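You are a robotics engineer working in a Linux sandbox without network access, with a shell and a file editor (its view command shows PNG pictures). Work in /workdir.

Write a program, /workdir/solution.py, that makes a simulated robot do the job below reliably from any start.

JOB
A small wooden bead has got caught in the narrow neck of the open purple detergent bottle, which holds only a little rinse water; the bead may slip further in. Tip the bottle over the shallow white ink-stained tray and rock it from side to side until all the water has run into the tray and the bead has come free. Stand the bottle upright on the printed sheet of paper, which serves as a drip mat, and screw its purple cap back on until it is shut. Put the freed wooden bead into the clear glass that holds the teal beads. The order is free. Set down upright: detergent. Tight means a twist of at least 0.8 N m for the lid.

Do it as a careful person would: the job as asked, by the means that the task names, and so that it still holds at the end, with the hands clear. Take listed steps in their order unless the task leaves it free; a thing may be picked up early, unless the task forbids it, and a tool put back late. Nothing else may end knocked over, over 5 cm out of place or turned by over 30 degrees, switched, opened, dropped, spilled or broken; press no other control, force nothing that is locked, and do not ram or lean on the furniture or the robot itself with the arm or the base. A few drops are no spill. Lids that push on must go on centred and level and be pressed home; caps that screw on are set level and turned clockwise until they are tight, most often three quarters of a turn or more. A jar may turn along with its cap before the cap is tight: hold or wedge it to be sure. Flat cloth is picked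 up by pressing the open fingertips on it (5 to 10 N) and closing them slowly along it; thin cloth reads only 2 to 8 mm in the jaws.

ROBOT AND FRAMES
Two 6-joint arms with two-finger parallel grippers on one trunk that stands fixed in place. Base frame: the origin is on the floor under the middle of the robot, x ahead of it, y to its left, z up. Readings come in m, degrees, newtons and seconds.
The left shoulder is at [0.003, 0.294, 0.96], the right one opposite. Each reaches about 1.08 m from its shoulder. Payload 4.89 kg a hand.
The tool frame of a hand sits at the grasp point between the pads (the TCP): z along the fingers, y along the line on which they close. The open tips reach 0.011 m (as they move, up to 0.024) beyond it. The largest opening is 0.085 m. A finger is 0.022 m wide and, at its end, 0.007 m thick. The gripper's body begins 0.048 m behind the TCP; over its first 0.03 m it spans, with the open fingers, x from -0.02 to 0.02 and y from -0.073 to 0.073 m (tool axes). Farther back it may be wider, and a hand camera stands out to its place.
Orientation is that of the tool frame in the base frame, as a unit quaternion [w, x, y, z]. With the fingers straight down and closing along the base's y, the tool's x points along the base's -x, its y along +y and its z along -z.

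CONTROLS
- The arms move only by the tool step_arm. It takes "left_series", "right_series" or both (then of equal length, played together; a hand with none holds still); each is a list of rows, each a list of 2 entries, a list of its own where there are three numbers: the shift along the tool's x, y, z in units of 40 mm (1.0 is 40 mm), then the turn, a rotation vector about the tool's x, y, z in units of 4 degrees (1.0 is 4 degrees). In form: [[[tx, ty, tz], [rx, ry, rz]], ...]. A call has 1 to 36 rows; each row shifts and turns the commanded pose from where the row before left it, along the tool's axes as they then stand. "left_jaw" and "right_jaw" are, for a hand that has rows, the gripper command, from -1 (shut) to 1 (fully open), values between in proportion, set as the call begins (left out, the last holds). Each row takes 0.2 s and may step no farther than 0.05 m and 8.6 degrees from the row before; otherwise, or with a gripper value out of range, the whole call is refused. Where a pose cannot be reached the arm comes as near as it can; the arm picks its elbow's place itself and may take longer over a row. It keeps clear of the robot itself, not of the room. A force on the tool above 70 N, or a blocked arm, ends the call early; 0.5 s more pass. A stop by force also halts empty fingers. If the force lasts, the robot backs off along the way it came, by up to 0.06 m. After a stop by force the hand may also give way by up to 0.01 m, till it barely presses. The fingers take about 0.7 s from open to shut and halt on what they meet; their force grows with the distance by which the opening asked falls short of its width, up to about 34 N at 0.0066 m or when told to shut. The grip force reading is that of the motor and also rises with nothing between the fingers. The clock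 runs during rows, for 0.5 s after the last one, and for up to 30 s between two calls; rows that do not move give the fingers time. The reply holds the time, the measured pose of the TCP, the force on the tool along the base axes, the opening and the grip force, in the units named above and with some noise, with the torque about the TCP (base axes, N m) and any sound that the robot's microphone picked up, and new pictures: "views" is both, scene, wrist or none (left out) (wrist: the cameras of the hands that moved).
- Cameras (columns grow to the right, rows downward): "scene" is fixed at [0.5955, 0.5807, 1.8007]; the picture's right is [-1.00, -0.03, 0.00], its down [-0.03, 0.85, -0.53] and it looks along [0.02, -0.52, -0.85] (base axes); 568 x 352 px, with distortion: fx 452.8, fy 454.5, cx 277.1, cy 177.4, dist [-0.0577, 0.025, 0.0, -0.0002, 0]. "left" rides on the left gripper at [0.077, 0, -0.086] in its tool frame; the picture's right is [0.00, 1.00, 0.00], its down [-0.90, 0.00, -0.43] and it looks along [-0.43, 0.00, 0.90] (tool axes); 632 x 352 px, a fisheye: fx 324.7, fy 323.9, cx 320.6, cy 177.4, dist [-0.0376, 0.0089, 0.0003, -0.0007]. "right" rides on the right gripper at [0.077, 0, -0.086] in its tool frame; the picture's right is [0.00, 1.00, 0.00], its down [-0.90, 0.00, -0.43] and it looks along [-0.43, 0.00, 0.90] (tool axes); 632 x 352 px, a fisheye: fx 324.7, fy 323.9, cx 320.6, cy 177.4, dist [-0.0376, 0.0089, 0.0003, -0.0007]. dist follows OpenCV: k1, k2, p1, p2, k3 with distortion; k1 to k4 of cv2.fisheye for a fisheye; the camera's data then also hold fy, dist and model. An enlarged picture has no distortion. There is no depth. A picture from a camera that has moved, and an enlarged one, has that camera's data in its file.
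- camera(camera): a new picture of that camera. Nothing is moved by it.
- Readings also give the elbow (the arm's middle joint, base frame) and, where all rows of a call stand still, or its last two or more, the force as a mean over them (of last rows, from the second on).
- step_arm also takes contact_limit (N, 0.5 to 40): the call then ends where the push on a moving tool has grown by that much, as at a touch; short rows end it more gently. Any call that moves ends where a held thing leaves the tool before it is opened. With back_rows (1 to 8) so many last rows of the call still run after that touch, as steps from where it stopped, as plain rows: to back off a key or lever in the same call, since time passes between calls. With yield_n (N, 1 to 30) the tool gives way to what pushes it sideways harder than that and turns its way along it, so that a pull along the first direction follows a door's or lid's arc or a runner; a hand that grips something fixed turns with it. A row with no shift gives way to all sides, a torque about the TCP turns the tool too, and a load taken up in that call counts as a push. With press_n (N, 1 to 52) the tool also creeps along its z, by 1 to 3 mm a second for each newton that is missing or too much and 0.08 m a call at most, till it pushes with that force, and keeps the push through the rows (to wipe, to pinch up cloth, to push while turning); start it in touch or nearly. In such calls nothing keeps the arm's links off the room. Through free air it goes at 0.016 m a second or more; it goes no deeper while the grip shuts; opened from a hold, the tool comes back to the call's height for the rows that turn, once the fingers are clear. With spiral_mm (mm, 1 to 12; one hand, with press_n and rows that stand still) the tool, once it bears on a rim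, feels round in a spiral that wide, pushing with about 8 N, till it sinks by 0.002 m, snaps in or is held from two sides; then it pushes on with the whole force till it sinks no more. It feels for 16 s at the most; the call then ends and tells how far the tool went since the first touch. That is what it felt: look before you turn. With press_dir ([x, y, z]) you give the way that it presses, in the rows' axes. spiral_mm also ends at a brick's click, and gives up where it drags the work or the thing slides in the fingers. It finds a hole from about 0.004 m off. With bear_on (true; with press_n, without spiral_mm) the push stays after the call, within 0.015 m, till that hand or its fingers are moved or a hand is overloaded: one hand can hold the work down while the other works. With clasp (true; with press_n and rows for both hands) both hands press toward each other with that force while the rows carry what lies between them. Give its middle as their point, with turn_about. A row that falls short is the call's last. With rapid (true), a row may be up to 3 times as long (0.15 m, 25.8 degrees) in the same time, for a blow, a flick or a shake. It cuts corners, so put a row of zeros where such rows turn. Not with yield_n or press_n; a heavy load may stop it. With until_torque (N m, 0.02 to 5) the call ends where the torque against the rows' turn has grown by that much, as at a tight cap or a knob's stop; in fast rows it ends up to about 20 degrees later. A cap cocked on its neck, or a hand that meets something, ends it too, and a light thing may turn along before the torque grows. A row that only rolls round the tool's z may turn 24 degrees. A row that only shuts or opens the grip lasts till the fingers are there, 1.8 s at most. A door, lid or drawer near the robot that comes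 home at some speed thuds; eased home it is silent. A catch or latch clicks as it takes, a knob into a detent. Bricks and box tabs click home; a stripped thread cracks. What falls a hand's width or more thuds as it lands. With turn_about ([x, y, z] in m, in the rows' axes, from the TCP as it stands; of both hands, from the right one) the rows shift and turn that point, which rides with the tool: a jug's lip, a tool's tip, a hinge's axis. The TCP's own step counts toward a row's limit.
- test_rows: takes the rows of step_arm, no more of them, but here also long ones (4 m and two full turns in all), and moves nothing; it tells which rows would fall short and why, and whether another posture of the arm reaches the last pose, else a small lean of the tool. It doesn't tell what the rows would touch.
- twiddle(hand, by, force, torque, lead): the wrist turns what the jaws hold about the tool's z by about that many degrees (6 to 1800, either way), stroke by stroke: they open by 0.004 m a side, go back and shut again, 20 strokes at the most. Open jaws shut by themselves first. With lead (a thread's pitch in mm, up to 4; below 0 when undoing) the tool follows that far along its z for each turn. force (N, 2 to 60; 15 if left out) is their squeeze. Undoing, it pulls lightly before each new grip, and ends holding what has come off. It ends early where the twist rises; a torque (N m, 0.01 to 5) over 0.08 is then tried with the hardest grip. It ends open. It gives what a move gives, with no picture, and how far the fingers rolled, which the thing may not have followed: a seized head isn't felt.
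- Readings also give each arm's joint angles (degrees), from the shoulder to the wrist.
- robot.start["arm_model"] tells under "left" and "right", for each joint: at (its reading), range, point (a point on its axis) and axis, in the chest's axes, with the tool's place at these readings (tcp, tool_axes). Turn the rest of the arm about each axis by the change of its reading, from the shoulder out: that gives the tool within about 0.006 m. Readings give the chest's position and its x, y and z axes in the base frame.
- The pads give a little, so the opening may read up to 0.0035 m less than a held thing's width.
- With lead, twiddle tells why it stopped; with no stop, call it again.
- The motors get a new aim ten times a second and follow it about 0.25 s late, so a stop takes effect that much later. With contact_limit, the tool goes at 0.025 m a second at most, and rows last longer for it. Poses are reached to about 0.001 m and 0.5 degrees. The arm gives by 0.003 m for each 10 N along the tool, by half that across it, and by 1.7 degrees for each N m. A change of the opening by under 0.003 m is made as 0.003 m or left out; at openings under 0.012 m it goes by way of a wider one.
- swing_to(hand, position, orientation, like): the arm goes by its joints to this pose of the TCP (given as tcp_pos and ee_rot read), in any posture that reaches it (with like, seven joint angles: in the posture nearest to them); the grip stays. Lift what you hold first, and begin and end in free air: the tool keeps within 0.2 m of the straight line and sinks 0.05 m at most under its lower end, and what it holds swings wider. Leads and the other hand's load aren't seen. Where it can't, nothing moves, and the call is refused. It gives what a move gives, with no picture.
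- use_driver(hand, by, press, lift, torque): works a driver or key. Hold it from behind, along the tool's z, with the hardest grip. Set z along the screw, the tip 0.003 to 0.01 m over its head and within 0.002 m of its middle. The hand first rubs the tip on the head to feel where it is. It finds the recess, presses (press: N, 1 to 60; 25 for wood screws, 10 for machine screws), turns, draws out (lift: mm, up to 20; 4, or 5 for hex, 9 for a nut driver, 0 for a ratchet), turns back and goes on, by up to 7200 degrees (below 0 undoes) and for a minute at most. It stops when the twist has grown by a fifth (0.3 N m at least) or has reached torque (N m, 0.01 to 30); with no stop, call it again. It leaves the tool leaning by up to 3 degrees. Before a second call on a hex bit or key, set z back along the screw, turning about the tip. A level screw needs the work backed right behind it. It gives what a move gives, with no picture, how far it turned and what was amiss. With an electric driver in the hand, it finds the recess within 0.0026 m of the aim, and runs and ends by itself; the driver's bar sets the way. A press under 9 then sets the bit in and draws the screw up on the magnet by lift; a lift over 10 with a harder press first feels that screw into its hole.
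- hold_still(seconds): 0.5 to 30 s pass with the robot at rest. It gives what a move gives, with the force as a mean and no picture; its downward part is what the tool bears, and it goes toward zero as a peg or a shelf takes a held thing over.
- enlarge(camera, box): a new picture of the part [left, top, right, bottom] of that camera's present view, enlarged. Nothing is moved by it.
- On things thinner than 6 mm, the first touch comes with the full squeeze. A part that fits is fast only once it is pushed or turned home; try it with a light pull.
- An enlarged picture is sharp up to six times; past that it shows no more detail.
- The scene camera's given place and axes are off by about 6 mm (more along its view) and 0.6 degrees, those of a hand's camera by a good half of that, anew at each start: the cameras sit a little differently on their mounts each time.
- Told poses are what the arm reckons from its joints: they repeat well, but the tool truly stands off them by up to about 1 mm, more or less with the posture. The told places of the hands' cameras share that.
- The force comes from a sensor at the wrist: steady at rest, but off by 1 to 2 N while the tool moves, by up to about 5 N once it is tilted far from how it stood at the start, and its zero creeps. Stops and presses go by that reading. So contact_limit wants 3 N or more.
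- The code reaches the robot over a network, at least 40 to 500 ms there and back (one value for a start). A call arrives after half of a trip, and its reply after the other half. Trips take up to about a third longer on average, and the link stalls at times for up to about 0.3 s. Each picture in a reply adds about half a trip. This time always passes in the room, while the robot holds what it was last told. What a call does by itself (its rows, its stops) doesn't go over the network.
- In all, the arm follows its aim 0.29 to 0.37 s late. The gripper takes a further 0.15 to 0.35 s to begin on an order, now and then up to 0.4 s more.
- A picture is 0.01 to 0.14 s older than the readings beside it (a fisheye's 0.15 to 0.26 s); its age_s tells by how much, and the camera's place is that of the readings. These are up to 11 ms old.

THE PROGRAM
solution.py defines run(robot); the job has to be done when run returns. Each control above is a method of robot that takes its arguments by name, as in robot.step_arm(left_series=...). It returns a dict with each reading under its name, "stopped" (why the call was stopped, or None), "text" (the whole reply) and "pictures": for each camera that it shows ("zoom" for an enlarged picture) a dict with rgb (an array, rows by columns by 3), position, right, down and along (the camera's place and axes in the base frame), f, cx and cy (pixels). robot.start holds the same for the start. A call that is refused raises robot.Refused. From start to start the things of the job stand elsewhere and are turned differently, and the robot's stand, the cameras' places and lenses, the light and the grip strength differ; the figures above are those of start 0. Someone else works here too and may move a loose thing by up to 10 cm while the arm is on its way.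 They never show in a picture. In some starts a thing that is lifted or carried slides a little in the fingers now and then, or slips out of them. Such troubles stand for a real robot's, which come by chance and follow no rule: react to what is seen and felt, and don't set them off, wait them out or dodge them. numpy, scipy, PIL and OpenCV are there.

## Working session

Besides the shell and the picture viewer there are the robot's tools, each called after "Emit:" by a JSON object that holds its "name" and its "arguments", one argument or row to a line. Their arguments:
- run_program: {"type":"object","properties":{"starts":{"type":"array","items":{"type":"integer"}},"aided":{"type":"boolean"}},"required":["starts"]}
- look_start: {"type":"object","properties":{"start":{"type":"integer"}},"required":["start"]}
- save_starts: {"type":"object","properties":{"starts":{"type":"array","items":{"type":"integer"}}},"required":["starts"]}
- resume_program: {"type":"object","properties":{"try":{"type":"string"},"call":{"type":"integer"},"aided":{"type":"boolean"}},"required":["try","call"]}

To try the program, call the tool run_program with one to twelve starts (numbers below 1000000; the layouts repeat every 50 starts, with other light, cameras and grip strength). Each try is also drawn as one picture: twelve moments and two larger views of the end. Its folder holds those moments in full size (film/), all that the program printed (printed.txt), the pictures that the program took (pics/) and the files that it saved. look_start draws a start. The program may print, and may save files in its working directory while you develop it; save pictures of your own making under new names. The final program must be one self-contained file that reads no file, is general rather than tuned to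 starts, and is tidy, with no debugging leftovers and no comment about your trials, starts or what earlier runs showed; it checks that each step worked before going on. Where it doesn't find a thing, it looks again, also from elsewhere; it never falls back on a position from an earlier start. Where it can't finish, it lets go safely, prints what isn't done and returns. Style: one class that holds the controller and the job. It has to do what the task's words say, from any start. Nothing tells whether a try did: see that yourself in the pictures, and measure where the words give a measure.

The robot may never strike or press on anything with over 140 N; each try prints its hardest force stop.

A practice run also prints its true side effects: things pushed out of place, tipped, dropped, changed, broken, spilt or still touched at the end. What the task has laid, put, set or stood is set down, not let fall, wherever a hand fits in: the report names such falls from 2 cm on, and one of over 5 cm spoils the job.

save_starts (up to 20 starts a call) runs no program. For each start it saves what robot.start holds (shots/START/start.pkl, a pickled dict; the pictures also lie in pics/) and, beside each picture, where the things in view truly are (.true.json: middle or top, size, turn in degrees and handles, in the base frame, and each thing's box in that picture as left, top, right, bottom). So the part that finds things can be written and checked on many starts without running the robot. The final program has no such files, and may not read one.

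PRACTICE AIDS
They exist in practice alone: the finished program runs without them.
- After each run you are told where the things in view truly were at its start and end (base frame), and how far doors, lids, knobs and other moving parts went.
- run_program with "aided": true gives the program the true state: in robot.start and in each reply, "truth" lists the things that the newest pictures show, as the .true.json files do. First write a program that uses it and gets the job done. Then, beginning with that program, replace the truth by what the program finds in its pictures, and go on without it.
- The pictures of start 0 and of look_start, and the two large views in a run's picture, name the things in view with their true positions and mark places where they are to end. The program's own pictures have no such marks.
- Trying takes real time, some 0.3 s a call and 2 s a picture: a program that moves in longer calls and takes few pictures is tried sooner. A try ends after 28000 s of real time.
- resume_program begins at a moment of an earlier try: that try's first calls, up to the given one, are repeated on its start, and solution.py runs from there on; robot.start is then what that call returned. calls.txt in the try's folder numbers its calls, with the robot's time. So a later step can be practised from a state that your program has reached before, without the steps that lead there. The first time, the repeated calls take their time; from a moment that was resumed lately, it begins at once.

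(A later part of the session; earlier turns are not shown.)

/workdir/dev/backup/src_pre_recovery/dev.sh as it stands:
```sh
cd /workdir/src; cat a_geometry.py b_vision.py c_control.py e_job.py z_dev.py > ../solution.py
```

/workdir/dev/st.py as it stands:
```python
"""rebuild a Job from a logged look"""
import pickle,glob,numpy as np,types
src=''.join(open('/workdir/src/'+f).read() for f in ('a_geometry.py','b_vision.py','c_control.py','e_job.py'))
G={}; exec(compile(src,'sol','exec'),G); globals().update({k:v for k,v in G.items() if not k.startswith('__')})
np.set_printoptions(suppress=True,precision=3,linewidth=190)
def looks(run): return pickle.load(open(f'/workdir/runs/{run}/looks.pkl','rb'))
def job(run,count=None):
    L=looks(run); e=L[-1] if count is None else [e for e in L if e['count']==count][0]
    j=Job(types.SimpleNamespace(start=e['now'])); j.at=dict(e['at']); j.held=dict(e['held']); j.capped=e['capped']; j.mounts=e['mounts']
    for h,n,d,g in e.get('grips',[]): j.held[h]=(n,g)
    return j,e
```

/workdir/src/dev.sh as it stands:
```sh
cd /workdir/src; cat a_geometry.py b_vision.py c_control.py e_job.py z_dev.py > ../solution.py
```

```bash
cd /workdir; sed -n 1,320p src/e_job.py
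```

```text
    # ------------------------------------------------------------ taking hold and letting go

    def reach_for(self, hand, name, grip, opening=OPEN):
        """Goes to stand off a grip on a thing and looks again; tells whether the thing is still there."""
        planned = self.at[name] @ grip
        self.set_jaws(hand, opening)
        self.go_to_any(hand, (planned @ shifted(z=-STANDOFF))[None])
        if not self.locate(name, self.look(*sorted({hand, 'left'}))):
            return False
        shift, turn = steps_of(np.array([planned, self.at[name] @ grip]))
        return np.linalg.norm(shift) < 0.015 and np.linalg.norm(turn) < 10

    def close_on(self, hand, name, grip, width):
        """Moves in from the standoff and grips; tells whether the fingers hold something of that width."""
        pose, opening = self.pose_of(name), min(self.opening(hand), OPEN)
        goal = pose @ grip
        back = goal @ shifted(z=place(np.linalg.inv(goal) @ self.tool(hand))[2])
        if not self.follow(hand, [back, goal @ shifted(z=-0.03)], 0.4) and not self.follow(
                hand, [goal], 0.15, contact_limit=8):
            self.set_jaws(hand, 0)
            if abs(self.opening(hand) - width) < 0.006:
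                self.held[hand] = name, np.linalg.inv(pose) @ self.tool(hand)
                self.at.pop(name, None)
                return True
            self.set_jaws(hand, opening)
        self.move(hand, [back], 0.4)
        return False

    def let_go(self, hand, opening=OPEN, standoff=STANDOFF):
        """Opens the fingers and draws them back."""
        name, pose = self.held[hand][0], self.held_pose(hand)
        self.held[hand] = None
        if name != 'cap' or not self.capped:
            lies = self.holds(hand) and name in LYING and not upright(pose)
            self.at[name] = pose if lies else standing(*middle_of(name, pose)[:2], yaw_of(pose))
            if name in LYING and not self.holds(hand):
                self.fallen.add(name)
        self.set_jaws(hand, opening)
        self.move(hand, [self.tool(hand) @ shifted(z=-standoff)], 0.4)

    def hover(self, hand):
        """Holds the thing in a hand upright just above the desk."""
        pose = self.held_pose(hand)
        self.move(hand, [standing(*place(pose)[:2], yaw_of(pose), CARRY_LIFT) @ self.held[hand][1]], 0.15)

    def set_down(self, hand, opening=OPEN):
        """Sets the held thing on the desk below the hand."""
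        if self.held[hand][0] == 'bottle':
            self.check_grip(hand, self.look(hand))
        if upright(self.held_pose(hand)):
            self.hover(hand)
        if not self.touch_down(hand, CARRY_LIFT + 0.015):
            raise RuntimeError(f'the {self.held[hand][0]} did not meet the desk')
        self.let_go(hand, opening)

    def plan_transfer(self, hand, name, spots, costs, width, opening, grips, grip_costs):
        """The cheapest grip and spot with which a hand can move a thing; None if there are none."""
        def room_at(poses, **world):
            fingers = self.room(hand, poses, (name,), opening, (), **world)
            return np.where(fingers > 0.002, self.approach_room(hand, poses, name, opening, **world), -1)

        room = room_at(self.at[name] @ grips)
        start = shifted(z=CARRY_LIFT if upright(self.at[name]) else FALLEN_LIFT) @ self.at[name]
        lifted = shifted(z=CARRY_LIFT)
        grips, cost = grips[room > 0], costs[:, None] + (grip_costs + 150 * np.maximum(0.025 - room, 0))[room > 0]
        for share in np.linspace(0, 1, 5):
            joints = joints_for(hand, between(start, lifted @ spots, share)[:, None] @ grips)
            cost[~(allowed(joints, 6) & (joints[..., 2] > 18 + 12 * share))] = np.inf
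        spot, grip = np.unravel_index(np.argsort(cost, axis=None)[:min(np.isfinite(cost).sum(), 4000)], cost.shape)
        able = room_at(spots[spot] @ grips[grip], things={name: FAR}) > 0.012
        for spot, grip in list(zip(spots[spot[able]], grips[grip[able]]))[:60]:
            if (room_at((spot @ grip)[None], things={name: spot}) > 0.005
                    and self.carry_route(hand, (name, grip), start, lifted @ spot, opening=width) is not None):
                return grip, spot
        return None

    def transfer(self, name, spots, costs, *holds):
        """Picks a thing up and sets it down on one of the spots, by whichever hand and way of holding it can."""
        if self.held['left']:
            raise RuntimeError(f'no hand is free for the {name}')
        for (width, opening, grips, grip_costs), hand in itertools.product(holds, ('left', 'right')):
            self.park(OTHER[hand])
            plan = self.plan_transfer(hand, name, spots, costs, width, opening, grips, grip_costs)
            if plan:
                break
        else:
            raise RuntimeError(f'no way to move the {name}')
        grip, spot = plan
        if self.reach_for(hand, name, grip, opening) and self.close_on(hand, name, grip, width):
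            lift = CARRY_LIFT if upright(self.held_pose(hand)) else FALLEN_LIFT
            self.move(hand, [shifted(z=lift) @ self.tool(hand)], 0.15)
            if name == 'bottle':
                self.check_grip(hand, self.look(hand))
            path = self.carry_route(hand, self.held[hand], self.held_pose(hand), shifted(z=CARRY_LIFT) @ spot)
            self.move(hand, [shifted(z=CARRY_LIFT - lift) @ self.tool(hand)] if path is None else path, 0.5)
            self.set_down(hand, opening)
        if hand == 'right':
            self.park(hand)

    # ------------------------------------------------------------ handling the bottle

    def turn_bottle(self):
        """Stands the bottle with its handle toward the right hand; a fallen one is best held aslant by the handle."""
        bottle = self.at['bottle']
        spots, room = self.bottle_spots()
        costs = (6 * np.linalg.norm(place(spots) - place(bottle), axis=1) + turn_between(bottle, spots) / 150
                 + np.abs(joints_for('right', spots @ HANDLE_GRIP)[:, 4] + 90) / 100 + 40 * np.maximum(0.05 - room, 0))
        heading, pitch, roll = grid(np.arange(0, 360, 15), (0, 18, 35, 55, 70), (0, 180))
        grips = shifted(z=RIM_Z + 0.008) @ pointing(heading, pitch) @ turned('z', roll) @ shifted(z=-0.003)
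        neck = 2 * CAP_R if self.capped else NECK_WIDTH, OPEN, grips, np.abs(pitch - 55) / 30
        heading, pitch, roll = grid((125, 138, 180, 222, 235), (5, 25), (0, 180))
        grips = shifted(HANDLE_LINE[1, 0], 0, HANDLE_Z) @ pointing(heading, pitch) @ turned('z', roll) @ shifted(z=-0.003)
        handle = HANDLE_WIDTH, 0.046, grips, pitch / 30
        self.transfer('bottle', spots, costs, *((neck, handle) if upright(bottle) else (handle, neck)))

    def grip_handle(self):
        """The right hand takes the bottle by its handle where it was last seen; tells whether that worked."""
        if (self.approach_room('right', (self.at['bottle'] @ HANDLE_GRIP)[None], 'bottle') < 0.012
                or not self.reach_for('right', 'bottle', HANDLE_GRIP)
                or not self.close_on('right', 'bottle', HANDLE_GRIP, HANDLE_WIDTH)):
            return False
        pictures = self.look('left', 'right')
        self.check_grip('right', pictures, stands=True)
        self.look_round(pictures[:1])
        return True

    def take_handle(self):
        """Finds the bottle, turns its handle into reach if need be, and takes it while the left camera looks on."""
        for _ in range(8):
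            way = joints_for('right', self.at['bottle'] @ HANDLE_GRIP @ shifted(z=np.array([0, -STANDOFF])))
            self.look_round(self.search('bottle', 0.36, 70, other=np.vstack([way[allowed(way)], self.joints('right')])))
            if (not upright(self.at['bottle'])
                    or self.approach_room('right', (self.at['bottle'] @ HANDLE_GRIP)[None], 'bottle', other=()) < 0.015):
                self.turn_bottle()
            elif self.grip_handle():
                return
        raise RuntimeError('could not take the bottle by its handle')

    def lift_bottle(self):
        self.hover('right')
        self.check_grip('right', self.look('right'))
        self.hover('right')

    def carry_to_any(self, spots):
        """The right hand carries the bottle to the first spot that it has a way to; tells whether there was one."""
        for spot in spots:
            path = self.carry_route('right', self.held['right'], self.held_pose('right'),
                                    shifted(z=CARRY_LIFT) @ spot, other=())
            if path is not None:
                if self.room('right', path[::4], spare=0).min() < min(0.02, self.room('right', path[::4], spare=0, other=()).min()):
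                    self.view('desk', place(spot), 0.5, 55, joints_for('right', path[::6]))
                self.move('right', path, 0.5)
                return True
        return False

    def stand_bottle(self, *needs):
        """The right hand stands the bottle on a free spot of the desk that meets as many of the needs as it can."""
        spots, room = self.bottle_spots()
        cost = (2 * np.linalg.norm(place(spots) - place(self.held_pose('right')), axis=1) + 40 * np.maximum(0.05 - room, 0)
                + np.abs(joints_for('right', spots @ HANDLE_GRIP)[:, 4] + 90) / 100)
        if self.can_cap in needs:
            cost += np.maximum(45 - np.nan_to_num(joints_for('left', spots @ ABOVE_NECK)[:, 2]), 0) / 20
        for count in range(len(needs), -1, -1):
            if self.carry_to_any(spot for spot in spots[np.argsort(cost)] if all(need(spot) for need in reversed(needs[:count]))):
                self.set_down('right')
                self.park('right')
                return
        raise RuntimeError('no free place to stand the bottle')

    # ------------------------------------------------------------ emptying the bottle

    def tipped(self, course, roll, swing, height):
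        """Tool poses with the bottle rolled over by roll and swung about its spout, which is at height over the tray.

        course is the tray's middle, the hand's heading, the side that it rolls to, and how far it points down.
        """
        middle, heading, side, pitch = course
        roll, swing = np.broadcast_arrays(roll, swing)
        lean = np.interp(roll, (0, 70, 115, 155), (0, pitch, pitch, 10))
        bottle = turned('z', heading + 180 + swing) @ turned('y', -lean) @ turned('x', side * roll) @ shifted(z=-SPOUT_Z)
        spout = middle - np.interp(roll, (105, 140), (0.02, 0))[:, None] * bottle[:, :2, 2]
        return shifted(*spout.T, DESK_Z + height) @ bottle @ self.held['right'][1]

    def spout_heights(self, course):
        """For each of the rolls, the least height of the spout that keeps the hand and the bottle off the things."""
        skin = apply(np.linalg.inv(self.held['right'][1]), SKINS['bottle'])
        balls = np.concatenate([LINK_BALLS[3], finger_balls(HANDLE_WIDTH), np.pad(skin, ((0, 0), (0, 1)))])
        heights = np.zeros(len(ROLLS))
        for swing in (0, -ROCK_SWING, ROCK_SWING):
            centres = apply(self.tipped(course, ROLLS, swing * (ROLLS > BEAD_ROLL - 6), 0), balls[:, :3])
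            for name in ('desk', 'furniture', 'tray', 'glass', 'cap'):
                margin = 0.016 if name in ('desk', 'tray') else 0.02
                lift = lift_over(BLOCKS[name], apply(np.linalg.inv(self.at[name]), centres), balls[:, 3] + margin)
                heights = np.maximum(heights, lift.max(1))
        for index in range(len(ROLLS) - 2, -1, -1):
            heights[index] = max(heights[index], heights[index + 1] - 0.012)
        for index in range(1, len(ROLLS)):
            heights[index] = max(heights[index], heights[index - 1] - 0.03)
        return heights + np.interp(ROLLS, (50, 90), (0.02, 0))

    def pour_poses(self, course, roll, swing=0.0):
        return self.tipped(course, roll, swing, np.interp(roll, ROLLS, self.spout_heights(course)))

    def plan_pour(self):
        """The course that pours from lowest over the tray, and the path to its start."""
        options, middle, grip = [], place(self.at['tray'])[:2], self.held['right'][1]
        for heading, side, pitch in zip(*grid(np.arange(-30, 120, 10), (-1, 1), (3, 12, 25, 40))):
            course = middle, heading, side, pitch
            if not allowed(joints_for('right', self.tipped(course, ROLLS[15:], 0, 0.08))).all():
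                continue
            rocked = self.pour_poses(course, *grid((BEAD_ROLL, POUR_ROLL - 10), (-ROCK_SWING, ROCK_SWING)))
            room = min(self.room_along('right', self.pour_poses(course, ROLLS), 8, other=()).min(),
                       self.room('right', rocked, other=()).min())
            if room > 0.012:
                lengthwise = abs(np.sin(np.radians(heading - yaw_of(self.at['tray']))))
                height = np.interp((103, 103, 135, 150), ROLLS, self.spout_heights(course)).mean()
                options.append((height - 0.008 * lengthwise, len(options), course))
        for _, _, course in sorted(options)[:12]:
            start = self.pour_poses(course, [0.0])[0] @ np.linalg.inv(grip)
            path = self.carry_route('right', self.held['right'], self.held_pose('right'), start, other=())
            if path is not None:
                return course, path
        raise RuntimeError('no room to tip the bottle over the tray')

    def tip(self, course, roll, pace):
        """Rolls the bottle on from where it is."""
        rolls = np.linspace(0, POUR_ROLL, 168)
        alike = (self.tipped(course, rolls, 0, 0)[:, :3, :3] * self.tool('right')[:3, :3]).sum((1, 2))
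        self.move('right', self.pour_poses(course, np.linspace(rolls[alike.argmax()], roll, 24)), pace)

    def check_aim(self, course):
        """Makes sure that the tray is still in its place, and that the bottle has not slid too far to go on."""
        pictures, held = self.look('left', 'right'), self.held['right']
        if self.has_moved('tray', pictures[:1]):
            raise RuntimeError('the tray has been moved')
        seen = self.check_grip('right', pictures[1:])
        slide = apply(HANDLE_GRIP @ np.linalg.inv(self.held['right'][1]), SKINS['bottle']) - SKINS['bottle']
        if (not seen or np.linalg.norm(slide, axis=1).mean() > 0.03
                or self.room_along('right', self.pour_poses(course, ROLLS), 0).min() < 0):
            self.held['right'] = held       # so that the hand goes back the way it came
            raise RuntimeError('the bottle has slid in the fingers')

    def pour(self):
        """Tips the held bottle over the tray and rocks it, first for the bead and then for the water."""
        course, path = self.plan_pour()
        poses = np.concatenate([path[::8], self.pour_poses(course, np.linspace(0, POUR_ROLL, 6))])
        self.view('tray', place(self.at['tray']), 0.42, 60, joints_for('right', poses),
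                  joints_for('right', self.pour_poses(course, (70, BEAD_ROLL))))
        self.check_aim(course)
        self.move('right', path, 0.5)
        wave, swell = np.sin(np.linspace(0, 4 * np.pi, 49)), np.sin(np.linspace(0, 2 * np.pi, 49)) ** 2
        try:
            for roll, pace in ((70, 0.6), (90, 0.4), (BEAD_ROLL, 0.2), (126, 0.2), (145, 0.2), (POUR_ROLL, 0.2)):
                self.check_aim(course)
                self.tip(course, roll, pace)
                if roll == BEAD_ROLL:
                    self.move('right', self.pour_poses(course, BEAD_ROLL, ROCK_SWING * wave), 0.5)
            self.move('right', self.pour_poses(course, POUR_ROLL - 25 * swell, ROCK_SWING * wave), 0.7)
            self.emptied = True
        finally:
            if self.holds('right'):
                self.tip(course, 0, 0.55)
                self.check_grip('right', self.look('right'))

    def empty_bottle(self):
        if not self.emptied:
            self.search('tray', 0.35, 75)
            self.take_handle()
            self.lift_bottle()
            self.pour()
            self.stand_bottle(self.can_fetch_cap, self.can_cap)
        try:
            self.at.setdefault('bead', self.at['tray'])
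            self.search('bead', 0.25, 85)
        except RuntimeError:
            self.emptied = False        # the bead may still be in the bottle
            raise

    # ------------------------------------------------------------ capping

    def can_fetch_cap(self, spot):
        """Whether, with the bottle at spot, the left hand can get at the cap and the right one at the handle."""
        world = {'things': {'bottle': spot}, 'other': ()}
        return (self.approach_room('right', (spot @ HANDLE_GRIP)[None], 'bottle', **world) > 0.018
                and (self.approach_room('left', self.at['cap'] @ CAP_GRIPS, 'cap', **world) > 0.02).sum() >= 4)

    def can_cap(self, spot):
        """Whether the left hand can work from above on a bottle that the right hand holds at spot."""
        world = {'things': {'bottle': spot}, 'other': joints_for('right', spot @ HANDLE_GRIP)[None]}
        return (allowed(world['other']) and joints_for('left', spot @ ABOVE_NECK)[2] > 22 and np.sort(
            self.room('left', spot @ shifted(z=RIM_Z) @ CAP_GRIPS, ('bottle', 'cap'), OPEN, (), **world))[2] > 0.012)

    def make_sure(self, *needs):
        """Stands the bottle elsewhere unless its place meets the first of the needs."""
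        if not needs[0](self.at['bottle']):
            self.take_handle()
            self.lift_bottle()
            self.stand_bottle(*needs)

    def take_cap(self):
        for _ in range(6):
            self.search('cap', 0.3, 80)
            room = self.approach_room('left', self.at['cap'] @ CAP_GRIPS, 'cap')
            roll = np.abs(joints_for('left', self.at['cap'] @ CAP_GRIPS)[:, 5] - self.joints('left')[5])
            grip = CAP_GRIPS[np.argmax(np.where(room > 0, np.minimum(room, 0.04) - roll / 1e4, -1))]
            if room.max() > 0.008 and self.reach_for('left', 'cap', grip) and self.close_on('left', 'cap', grip, 2 * CAP_R):
                self.move('left', [shifted(z=STANDOFF) @ self.tool('left')], 0.4)
                return
        raise RuntimeError('could not pick up the cap')

    def wound_back(self, height, grip):
        """The left tool's pose with the cap level at height on the bottle's axis, and its last joint wound back."""
        cap = standing(*place(self.pose_of('bottle') @ shifted(z=RIM_Z))[:2], 0, height)
        return cap @ turned('z', WOUND_BACK - joints_for('left', cap @ grip)[5]) @ grip

    def cap_height(self):
        return place(self.held_pose('left'))[2] - DESK_Z

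    def lift_cap_off(self):
        self.move('left', [shifted(z=SPOUT_Z + 0.025 - self.cap_height()) @ self.tool('left')], 0.3, contact_limit=15)
```

```bash
cd /workdir; sed -n 321,620p src/e_job.py; cat src/z_dev.py
```

```text
        self.capped = False

    def bring_cap(self):
        """The left hand brings the cap over the neck, and the right one takes the handle."""
        if self.can_cap(self.at['bottle']):
            self.go_to_any('left', self.wound_back(SPOUT_Z + 0.025, self.held['left'][1])[None])
            if self.grip_handle():
                return
        self.make_sure(self.can_cap)
        self.take_handle()
        self.go_to_any('left', self.wound_back(SPOUT_Z + 0.025, self.held['left'][1])[None])

    def seat_cap(self):
        """Sets the cap on the neck, down to the thread."""
        for _ in range(4):
            pictures = self.look('left', 'right')
            self.check_grip('left', pictures[:1])
            self.check_grip('right', pictures, stands=True)
            self.move('left', [self.wound_back(SPOUT_Z + above, self.held['left'][1]) for above in (0.025, 0.008)], 0.2)
            self.touch_down('left', 0.05)
            if self.cap_height() > RIM_Z + 0.008:
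                self.play('left', [STILL] * 10, press_n=8, spiral_mm=7)
            if abs(self.cap_height() - RIM_Z) < 0.008 and self.holds('left'):
                self.capped = True
                return
            self.lift_cap_off()
        raise RuntimeError('the cap did not go on the neck')

    def regrip_cap(self):
        """Takes hold of the cap on the neck."""
        grip = np.linalg.inv(self.pose_of('cap')) @ self.wound_back(CAP_SHUT_Z, CAP_GRIPS[0])
        self.set_jaws('left', OPEN)
        self.go_to_any('left', (self.pose_of('cap') @ grip @ shifted(z=-0.06))[None])
        if not self.close_on('left', 'cap', grip, 2 * CAP_R):
            self.capped = False
            raise RuntimeError('the cap is not on the neck')

    def turn_cap(self):
        """Turns the cap clockwise as far as the wrist goes; tells whether it has become tight."""
        self.play('left', [STILL] * 2)
        idle, axis = self.now['left_moment'][2], place(np.linalg.inv(self.held['left'][1])).tolist()
        self.play('left', [[[0, 0, 0], [0, 0, 2.5]]] * int((self.joints('left')[5] + WOUND_BACK) / 10),
                  press_n=8, until_torque=0.3, turn_about=axis)
        while self.now['left_moment'][2] - idle < TIGHT and self.joints('left')[5] > -WOUND_BACK and self.holds('left'):
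            self.play('left', [[[0, 0, 0], [0, 0, 0.75]], STILL], turn_about=axis)
        return self.now['left_moment'][2] - idle >= TIGHT

    def cap_bottle(self):
        fresh = not self.capped
        if fresh:
            self.search('cap', 0.3, 80)
            self.make_sure(self.can_fetch_cap, self.can_cap)
            self.take_cap()
            self.bring_cap()
            self.seat_cap()
        else:
            self.make_sure(self.can_cap)
            self.take_handle()
        for stroke in range(3):
            if not self.held['left']:
                self.regrip_cap()
            tight, turn = self.turn_cap(), WOUND_BACK - self.joints('left')[5]
            if tight and fresh and stroke == 0 and turn < 150:
                self.move('left', self.held_pose('left') @ turned('z', np.linspace(0, turn, 24)) @ self.held['left'][1])
                self.lift_cap_off()
                raise RuntimeError('the cap was cocked on the neck')
            self.let_go('left', standoff=0.06)
            if tight:
                return
        raise RuntimeError('the cap did not get tight')

    # ------------------------------------------------------------ the paper

    def overhang(self, poses):
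        """How far the foot of the bottle reaches over the paper's edge; negative where it lies within."""
        return (np.abs(apply(np.linalg.inv(self.at['paper']) @ poses, SKINS['bottle'])[..., :2]) - PAPER_HALF).max((-1, -2))

    def carry_to_paper(self):
        x, y, yaw = grid(np.arange(-0.04, 0.05, 0.02), np.arange(-0.04, 0.05, 0.02), np.arange(140, 280, 10))
        spots = standing(*place(self.at['paper'] @ shifted(x, y)).T[:2], yaw)
        free = np.minimum(self.approach_room('right', spots @ HANDLE_GRIP, 'bottle', other=()),
                          self.room_around('right', apply(spots, SKINS['bottle']), 0, ('bottle', 'desk'), other=()).min(1))
        cost = (30 * np.hypot(x, y) + 30 * self.overhang(spots)
                + np.maximum(35 - joints_for('right', spots @ HANDLE_GRIP)[:, 2], 0) / 20)
        if not self.carry_to_any(spots[free > 0.02][np.argsort(cost[free > 0.02])][:12]):
            raise RuntimeError('no way to the paper')

    def stand_on_paper(self):
        if not self.held['right']:
            self.take_handle()
        self.look_round(self.search('paper', 0.55, 50))
        self.lift_bottle()
        self.carry_to_paper()
        if self.has_moved('paper', self.look('left')):
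            self.carry_to_paper()
        self.set_down('right')
        pictures = self.look('left', 'right')
        self.has_moved('paper', pictures[:1])
        if not self.locate('bottle', pictures) or self.overhang(self.at['bottle']) > 0.01:
            raise RuntimeError('the bottle does not stand on the paper')
        self.park('right')

    # ------------------------------------------------------------ the bead

    def over_foot(self, poses):
        """How high the fingertips are above what the bead lies on."""
        return apply(poses, FINGERTIPS)[..., 2].min(-1) - place(self.at['bead'])[2] + BEAD_R

    def bead_grips(self):
        """Tool poses round the bead, and their costs: best from straight above, centred, and far from the tray's wall."""
        heading, pitch, aside = grid(np.arange(0, 360, 10), (90, 70, 110, 45), (0, -0.005, 0.005))
        poses = self.at['bead'] @ pointing(heading, pitch) @ shifted(aside, 0, -0.016)
        lift = np.maximum(0.002 - self.over_foot(poses), 0)
        poses = shifted(z=lift) @ poses
        outside = beside(BLOCKS['tray'], apply(np.linalg.inv(self.at['tray']) @ poses, FINGERTIPS))[..., 0]
        wall = (-outside if self.inside('tray', self.at['bead']) else outside).min(1)
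        cost = 400 * (np.maximum(0.014 - wall, 0) + lift) + 120 * np.abs(aside) + np.abs(pitch - 90) / 15
        clear = self.approach_room('left', poses, 'tray', BEAD_OPENING, 0.05) > 0.008
        return poses[clear], cost[clear]

    def pinch_bead(self):
        """Shuts the fingers on the bead, as low as they can get; tells whether they hold it."""
        poses, cost = self.bead_grips()
        grip = np.linalg.inv(self.at['bead']) @ poses[self.go_to_any('left', poses @ shifted(z=-0.05), cost)]
        if not self.locate('bead', self.look('left'), 0.02):
            return False
        self.move('left', shifted(z=np.array([0.03, 0.016])) @ self.at['bead'] @ grip, 0.3)
        self.touch_down('left', 0.027, 3)
        self.move('left', [shifted(z=0.004 if self.over_foot(self.tool('left')) < 0.002 else 0.0013) @ self.tool('left')], 0.2)
        self.set_jaws('left', 0)
        return self.holds('left')

    def take_bead(self):
        """Picks the bead up; tells False if it lies in the glass already."""
        for _ in range(8):
            self.set_jaws('left', BEAD_OPENING)
            pictures = self.search('bead', 0.25, 85)
            self.locate('tray', pictures)
            self.has_moved('glass', pictures)
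            if self.inside('glass', self.at['bead']):
                return False
            if self.pinch_bead():
                if self.over_foot(self.tool('left')) < 0.0065:
                    self.held['left'] = 'bead', np.linalg.inv(self.at['bead']) @ self.tool('left')
                    self.move('left', [shifted(z=0.04) @ self.tool('left')], 0.3)
                    return True
                # The tray's rim has stopped the fingers, which hold the bead only by its top: move it away from there.
                away = (place(self.at['tray']) - place(self.at['bead'])) * (1, 1, 0)
                away *= 0.6 if self.inside('tray', self.at['bead']) else -0.4
                self.follow('left', shifted(*np.outer((0, 1), away).T[:2], 0.0015) @ self.tool('left'), 0.2)
            self.set_jaws('left', BEAD_OPENING)
            self.move('left', [shifted(z=0.04) @ self.tool('left')], 0.3)
        raise RuntimeError('could not pick up the bead')

    def move_bead(self):
        self.search('glass', 0.3, 80)
        if not self.take_bead():
            return
        for _ in range(3):
            planned = self.at['glass']
            poses = planned @ shifted(z=GLASS_H + 0.05) @ pointing(np.arange(0, 360, 15), 90)
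            room = np.minimum(self.room('left', poses), self.room('left', poses @ shifted(z=0.07), ('glass',)))
            self.go_to_any('left', poses[room > 0.015])
            if not self.locate('glass', self.look('left')):
                self.search('glass', 0.3, 80)
            elif np.linalg.norm(place(self.at['glass']) - place(planned)) < 0.02:
                break
        else:
            raise RuntimeError('could not get over the glass')
        pose = self.tool('left')
        pose[:2, 3] = place(self.at['glass'])[:2]
        self.move('left', [pose, pose @ shifted(z=0.04)], 0.3)
        self.touch_down('left', 0.06, 3)
        self.move('left', [shifted(z=0.003) @ self.tool('left')], 0.2)
        if not self.holds('left') or place(self.held_pose('left'))[2] > DESK_Z + GLASS_H - 0.02:
            raise RuntimeError('the bead did not get down into the glass')
        self.let_go('left', 0.025, 0.12)
        if self.locate('bead', self.look('left')) and not self.inside('glass', self.at['bead']):
            raise RuntimeError('the bead lies beside the glass')

    # ------------------------------------------------------------ things that have fallen

    def cap_stands(self):
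        """Whether the cap stands in easy reach on its open end; shut fingers feel whether its top is hollow."""
        poses = self.at['cap'] @ shifted(z=CAP_H + 0.02) @ CAP_GRIPS
        poses = poses[self.approach_room('left', poses, 'cap', OPEN, -CAP_H - 0.02) > 0.012]
        if not upright(self.at['cap']) or not len(poses):
            return False
        self.set_jaws('left', 0)
        self.go_to_any('left', poses)
        if not self.touch_down('left', 0.036, 3):
            self.at['cap'] = self.at['cap'] @ CAP_FLIP
        self.move('left', [shifted(z=0.05) @ self.tool('left')], 0.4)
        return upright(self.at['cap'])

    def turn_cap_over(self):
        """Stands the cap on its open end, or, where that is too far a turn, lays it with its top toward the robot."""
        ends = np.array([np.eye(4), *(LYING['cap'] @ turned('z', np.arange(0, 180, 30)))])
        spots = (self.cap_spots()[:16, None, None] @ turned('z', np.arange(0, 360, 30))[:, None] @ ends).reshape(-1, 4, 4)
        costs = turn_between(self.at['cap'], spots) / 150 + np.where(upright(spots), 0, 6 + 3 * spots[:, 0, 2])
        heading, pitch, roll = grid(np.arange(0, 360, 30), (-55, -35, 0, 35, 55), (0, 180))
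        grips = shifted(z=CAP_H / 2) @ pointing(heading, pitch) @ turned('z', roll) @ shifted(z=-0.008)
        self.transfer('cap', spots, costs, (2 * CAP_R, OPEN, grips, 0))

    def stand_up(self):
        """Finds what has fallen, and stands it upright again."""
        for name in sorted(self.fallen):
            for _ in range(8):
                self.look_round(self.search(name, 0.36, 75))
                if self.cap_stands() if name == 'cap' else upright(self.at[name]):
                    self.fallen.remove(name)
                    break
                self.turn_cap_over() if name == 'cap' else self.turn_bottle()
            else:
                raise RuntimeError(f'could not stand the {name} up')

    # ------------------------------------------------------------ the whole job

    def survey(self):
        """Finds the desk, and on it the things that the arms have to mind."""
        x, y, yaw = grid(np.arange(-0.15, 0.25, 0.02), np.arange(-0.15, 0.2, 0.02), np.arange(-8, 9, 2))
        corners = standing(0.27, 0.295, -45) @ shifted(x, y) @ turned('z', yaw)
        for aside in (0, 15, -15):
            for hand in ('right', 'left'):
                pose = shifted(*place(SURVEY[hand])) @ turned('z', aside) @ shifted(*-place(SURVEY[hand])) @ SURVEY[hand]
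                self.call('swing_to', hand=hand, position=place(pose).tolist(),
                          orientation=np.roll(Rotation.from_matrix(pose[:3, :3]).as_quat(), 1).tolist(),
                          like=np.insert(joints_for(hand, pose), 2, 0).tolist())
            pictures = self.look('left', 'right')
            desk, score = match('desk', pictures[:1], corners, 0.02)
            if score > 0.6:
                self.at['desk'] = self.at['furniture'] = desk
                break
        else:
            raise RuntimeError('the desk is nowhere to be seen')
        for name, count in (('bottle', 2), ('cap', 2), ('tray', 1), ('glass', 1)):
            self.locate(name, pictures[:count], ANYWHERE)
        for name in ('bottle', 'cap', 'tray', 'glass'):
            if name not in self.at:
                self.search(name, 0.45, 70)

    def put_aside(self):
        """Lays the cap on a free place of the desk, or the bead into the tray."""
        name, grip = self.held['left']
        if name == 'bead':
            spots = self.at['tray'] @ shifted(z=TRAY_FLOOR + BEAD_R) @ turned('z', np.arange(0, 360, 30))
        else:
            spots = (self.cap_spots()[:, None] @ turned('z', np.arange(0, 360, 60))).reshape(-1, 4, 4)
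        poses = shifted(z=0.04) @ spots @ grip
        room = self.room('left', poses, ('desk', 'tray') if name == 'bead' else ('desk',), OPEN)
        self.go_to_any('left', poses[room > 0.03], -40 * np.minimum(room[room > 0.03], 0.08))
        self.touch_down('left', 0.06, 3)
        self.let_go('left', BEAD_OPENING if name == 'bead' else OPEN)

    def clear_hands(self):
        """Sets down what the hands hold, and takes them out of the way."""
        for hand in ('left', 'right'):
            if self.held[hand] and (not self.holds(hand) or self.held[hand][0] == 'cap' and self.capped):
                self.let_go(hand, standoff=0.06)
            elif self.held[hand] and not upright(self.held_pose(hand)) and self.held[hand][0] in self.fallen:
                self.set_down(hand)
            elif self.held[hand] and self.held[hand][0] != 'bottle':
                self.put_aside()
            elif self.held[hand] and place(self.held_pose(hand))[2] < DESK_Z + 0.004:
                self.let_go(hand)
            elif self.held[hand]:
                self.set_down(hand) if hand == 'left' else self.stand_bottle()
        for hand in ('left', 'right'):
            self.park(hand)

    def run(self):
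        steps = [(self.survey, 'finding the things'), (self.empty_bottle, 'emptying the bottle into the tray'),
                 (self.cap_bottle, 'screwing the cap on'), (self.stand_on_paper, 'standing the bottle on the paper'),
                 (self.move_bead, 'putting the bead into the glass'), (self.clear_hands, 'taking the hands away')]
        failures = 0
        while steps and failures < 5:
            try:
                if failures:
                    self.clear_hands()
                    self.stand_up()
                steps[0][0]()
                steps, failures = steps[1:], 0
            except RuntimeError as trouble:
                print(f'Trouble in {steps[0][1]}: {trouble}.')
                failures += 1
        if steps:
            with contextlib.suppress(RuntimeError):
                self.clear_hands()
            print('Not done:', '; '.join(text for _, text in steps) + '.')


def run(robot):
    Job(robot).run()


# ---- development only: logs estimates against the truth (aided runs) and keeps pictures
class Dev(Job):
    NAMES = {'laundry detergent': 'bottle', 'mixing tray': 'tray', 'paper sheet': 'paper', 'wooden bead': 'bead',
             'bead jar': 'glass', 'lid': 'cap'}
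    count = 0

    def __init__(self, robot):
        super().__init__(robot)
        self.true, self.seen, self.log, self.lines, self.trace = {}, {}, [], [], []

    def say(self, *a):
        self.lines.append(' '.join(map(str, (f'[{self.count} {self.now["t"]:.0f}s]', *a))))

    def call(self, control, **arguments):
        import inspect
        self.count += 1
        reply = super().call(control, **arguments)
        where = '/'.join(f.function for f in inspect.stack(0)[1:9][::-1] if f.function not in ('run', 'call', 'play', 'follow', 'move') and hasattr(Job, f.function))
        self.trace.append({'count': self.count, 'where': where, 'args': {k: v for k, v in arguments.items() if 'series' not in k}, 'now': {k: v for k, v in reply.items() if k != 'pictures'}})
        extra = [l[:130] for l in reply.get('text', '').split('\n') if l and not l.startswith(('left_', 'right_', 'chest', 't:', 'taken', 'left joints', 'right joints', 'stops so far', 'the left tool went', 'the right tool went')) and 'of its own' not in l and 'grew by the' not in l and 'as much as was asked' not in l]
        if extra:
            self.say('TEXT', where[-40:], extra)
        for thing in reply.get('truth') or []:
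            name = self.NAMES.get(thing['name'])
            if name:
                self.true[name] = thing
            if name in (None, 'bead') and not (name and self.held['left'] and self.held['left'][0] == 'bead'):
                continue
            hand = ([k for k, h in self.held.items() if h and h[0] == name] + [None])[0]
            p = place(np.linalg.inv(self.tool(hand)) @ shifted(*thing['centre'])) if hand else np.array(thing['centre'])
            old = self.seen.get(name)
            if not old or old[0] != hand or np.linalg.norm(p - old[1]) > 0.005:
                if old and old[0] == hand and not (name == 'cap' and self.capped) and abs(self.now['left_moment'][2]) < 0.3:
                    self.say('MOVED', name, hand, ((p - old[1]) * 1000).round(), 'tilt', thing.get('tilt'), where[-40:])
                self.seen[name] = (hand, p)
        return reply

    def look(self, *hands):
        pictures = super().look(*hands)
        self.log.append({'count': self.count, 'true': dict(self.true), 'at': dict(self.at), 'held': dict(self.held), 'capped': self.capped, 'mounts': dict(self.mounts),
                         'shots': {h: {k: p[k] for k in ('rgb', 'position', 'right', 'down', 'along', 'f', 'fy', 'cx', 'cy', 'dist', 'model')} for h, p in zip(hands, pictures)},
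                         'now': {k: v for k, v in self.now.items() if k not in ('pictures', 'truth')}})
        return pictures

    def error(self, name, pose):
        if name not in self.true or pose is None:
            return None
        middle = place(pose @ shifted(z={'bottle': 0.1415, 'cap': 0.02}.get(name, 0)))
        d = (middle - self.true[name]['centre']) * 1000
        if name in ('tray', 'glass', 'paper'):
            d[2] = 0
        return d

    def sighting(self, name, pictures, reach):
        pose, score = super().sighting(name, pictures, reach)
        d = self.error(name, pose)
        off = None if d is None else np.linalg.norm(d)
        turn = wrapped(yaw_of(pose) - self.true[name]['yaw']) if name == 'bottle' and d is not None else 0
        self.log[-1].setdefault('sightings', []).append((name, reach, score, d, turn, pose))
        if reach > 0.001 and score > SEARCHES[name][2] and off is not None and (off > {'paper': 15, 'bead': 5}.get(name, 9) or abs(turn) > 6):
            self.say('OFF', name, d.round(), round(turn), round(score, 2))
        return pose, score

    def locate(self, name, pictures, reach=NEARBY):
        found = super().locate(name, pictures, reach)
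        if not found:
            self.say('MISS', name, round(self.log[-1]['sightings'][-1][2], 2))
        return found

    def has_moved(self, name, pictures):
        old = self.at[name]
        moved = super().has_moved(name, pictures)
        if moved:
            self.say('has_moved', name, ((place(self.at[name]) - place(old)) * 1000).round())
        return moved

    def check_grip(self, hand, pictures, stands=False):
        seen = super().check_grip(hand, pictures, stands)
        name = self.held[hand][0]
        d = self.error(name, self.held_pose(hand))
        self.log[-1].setdefault('grips', []).append((hand, name, d, self.held[hand][1]))
        if not seen or (d is not None and np.linalg.norm(d) > 7):
            self.say('GRIP', hand, name, '' if seen else 'kept', None if d is None else d.round())
        return seen

    def turn_cap(self):
        done = super().turn_cap()
        self.say('tight', done, round(self.joints('left')[5]), self.now['left_moment'][2], round(self.cap_height(), 4), 'spirals', sum('spiral_mm' in t['args'] for t in self.trace))
        return done

    def pinch_bead(self):
        holds = super().pinch_bead()
        self.say('pinch', holds, (1000 * place(np.linalg.inv(self.at['tray']) @ self.at['bead'])).round()[:2], 'over', round(1000 * self.over_foot(self.tool('left')), 1), 'w', self.opening('left'), 'pitch', round(np.degrees(np.arcsin(-self.tool('left')[2, 2]))))
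        return holds

    def clear_hands(self):
        self.say('clear_hands')
        super().clear_hands()

    def run(self):
        import pickle
        try:
            super().run()
        except Exception as error:
            import traceback
            print('CRASH', repr(error)[:80])
            self.say(traceback.format_exc())
        finally:
            pickle.dump(self.log, open('looks.pkl', 'wb'))
            pickle.dump(self.trace, open('trace.pkl', 'wb'))
            open('dev.txt', 'w').write('\n'.join(self.lines) + '\n')


def run(robot):
    Dev(robot).run()
```

```bash
cd /workdir/dev; export OMP_NUM_THREADS=1 OPENBLAS_NUM_THREADS=1; cat fk.sh; cat smoke.py | head -60; cat x_fall.py; cat rep.sh; time sh fk.sh; python3 smoke.py
```

```text
#!/bin/sh
# all 40 layouts through the stand-in; prints only trouble and a short summary
cd /workdir/dev; python3 fake.py ${1:-0} $((${1:-0}+20)) $2 > /tmp/f1.txt & python3 fake.py $((${1:-0}+20)) $((${1:-0}+40)) $2 > /tmp/f2.txt; wait
cat /tmp/f1.txt /tmp/f2.txt | grep -v "^[0-9]* ok" | cut -c1-200; cat /tmp/f1.txt /tmp/f2.txt | grep -c "^[0-9]* ok"
cat /tmp/f1.txt /tmp/f2.txt | awk '/ ok /{s+=$6;n++} END{print "mean sim time",s/n}'
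"""runs every kind of sighting on real pictures, so that a typo shows before a long try"""
from st import *
import sys
run=sys.argv[1] if len(sys.argv)>1 else '023_start0'
L=looks(run); done=set()
for e in L:
    todo=[n for n,*_ in e.get('sightings',[]) if n not in done]; gr=[h for h,n,*_ in e.get('grips',[]) if (h,n) not in done]
    if not todo and not gr: continue
    j,_=job(run,e['count']); P=[prepared(p) for p in e['shots'].values()]
    j.at.setdefault('desk',L[1]['at']['desk'])
    for n in todo: done.add(n); print(n,j.sighting(n,P,NEARBY if n in j.at else ANYWHERE)[1].__round__(2),end='; ')
    for h in gr: done.add((h,j.held[h][0])); print(h,j.check_grip(h,P),end='; ')
j,e=job(run,L[0]['count']); j.at['desk']=L[1]['at']['desk']; print('paper',j.sighting('paper',[prepared(p) for p in e['shots'].values()],ANYWHERE)[1])


class X(Dev):
    def survey(self):
        self.fallen = {'bottle'}; self.emptied = True
        super().survey(); self.stand_up()
        self.say('stood', self.true['bottle'])


def run(robot):
    X(robot).run()
#!/bin/sh
# sh rep.sh 023 [lines]
for r in /workdir/runs/$1_*; do echo "== $(basename $r) $(tail -1 $r/calls.txt | cut -d' ' -f1-2)"; grep -v "clear_hands$" $r/dev.txt | grep -v "out of reach" | head -${2:-8} | cut -c1-150; done
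40
mean sim time 312.025
bottle 0.74; cap 0.83; tray 0.55; glass 0.67; right True; bead 0.91; left True; paper 0.6292279
real	1m57.685s
user	3m29.667s
sys	0m12.270s
```

```bash
cd /workdir; sh src/dev.sh; cat dev/x_fall.py >> solution.py; python3 -c "import solution"
```

```text
(no output)
```

Emit:
{"name": "resume_program", "arguments": {
  "try": "023_start16",
  "call": 66,
  "aided": true
}}

```text
start 16: the program ran to its end; ended at 568 s after 128 calls; force stops 0; side effects: none; picture: runs/034_start16/film.png
truly, at the start (base frame, m): laundry detergent middle [0.804, -0.118, 0.881], turned 110.0 degrees; mixing tray middle [0.728, 0.14, 0.748], turned 127.0 degrees; paper sheet middle [1.011, -0.212, 0.74], its own corners [[0.835, -0.222, 0.74], [0.977, -0.385, 0.74], [1.187, -0.202, 0.74], [1.046, -0.039, 0.74]], 100% lying open; wooden bead middle [0.807, -0.127, 0.99], turned 20.0 degrees; bead jar middle [0.646, 0.333, 0.786], turned 20.0 degrees
truly, at the end (base frame, m): laundry detergent middle [1.01, -0.217, 0.882], turned -141.0 degrees; mixing tray middle [0.725, 0.143, 0.748], turned 126.0 degrees; paper sheet middle [1.013, -0.211, 0.74], its own corners [[0.836, -0.22, 0.74], [0.977, -0.384, 0.74], [1.189, -0.202, 0.74], [1.048, -0.038, 0.74]], 100% lying open; wooden bead middle [0.64, 0.336, 0.767], turned -70.0 degrees; bead jar middle [0.646, 0.333, 0.786], turned 20.0 degrees
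truly, parts that move: paper suitcase left clasp turns from 0 (shut) to 80 (open) degrees: 0 at the start, 0 to 0 on the way, 0 at the end
```

```bash
cd /workdir; cat runs/034_start16/printed.txt; cat runs/034_start16/dev.txt | cut -c1-220
```

```text
[25 274s] stood {'name': 'laundry detergent', 'centre': [0.861, -0.071, 0.881], 'size': [0.165, 0.092, 0.283], 'yaw': 177.0, 'tilt': 0, 'foot_top_z': [0.74, 1.023], 'handles': [[0.794, -0.068, 0.903]]}
[54 353s] MOVED bottle right [-21.   0. -14.] tilt 1 _cap/make_sure/stand_bottle/carry_to_any
[76 420s] GRIP left cap kept [ 1. -0. -4.]
[86 461s] tight True -98 1.01 0.2436 spirals 1
[87 464s] MOVED bottle right [-0.  5. -1.] tilt 1 cap_bottle/let_go/set_jaws
[117 541s] pinch True [56. 11.] over 4.8 w 0.0177 pitch 90
[126 562s] clear_hands
```

View /workdir/runs/034_start16/film.png

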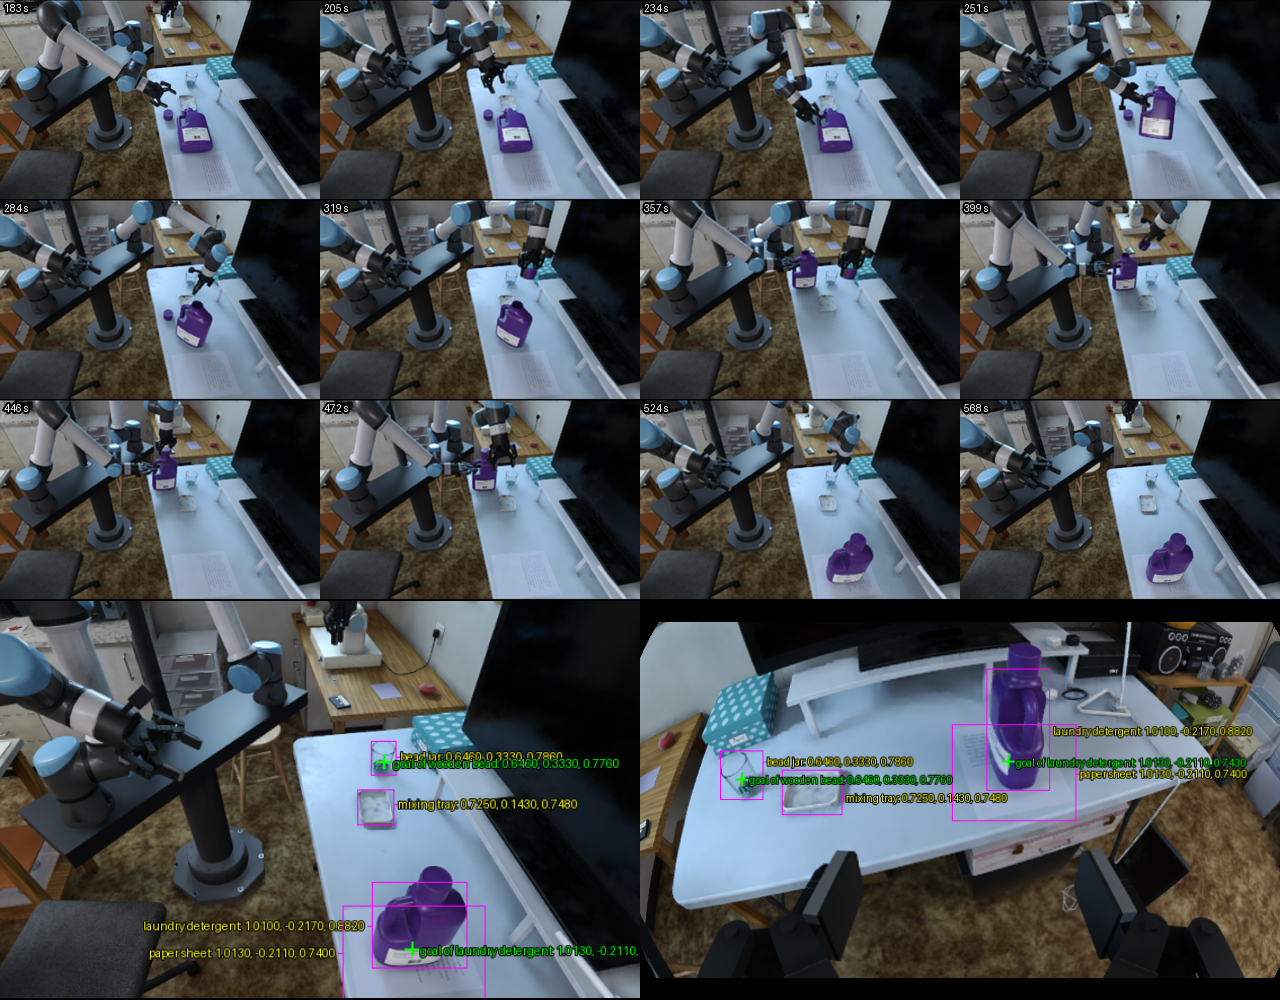

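```bash
cd /workdir; sh src/dev.sh; python3 -c "import solution"; cp src/c_control.py dev/backup/c_control_035.py; cp src/e_job.py dev/backup/e_job_035.py
```

```text
(no output)
```

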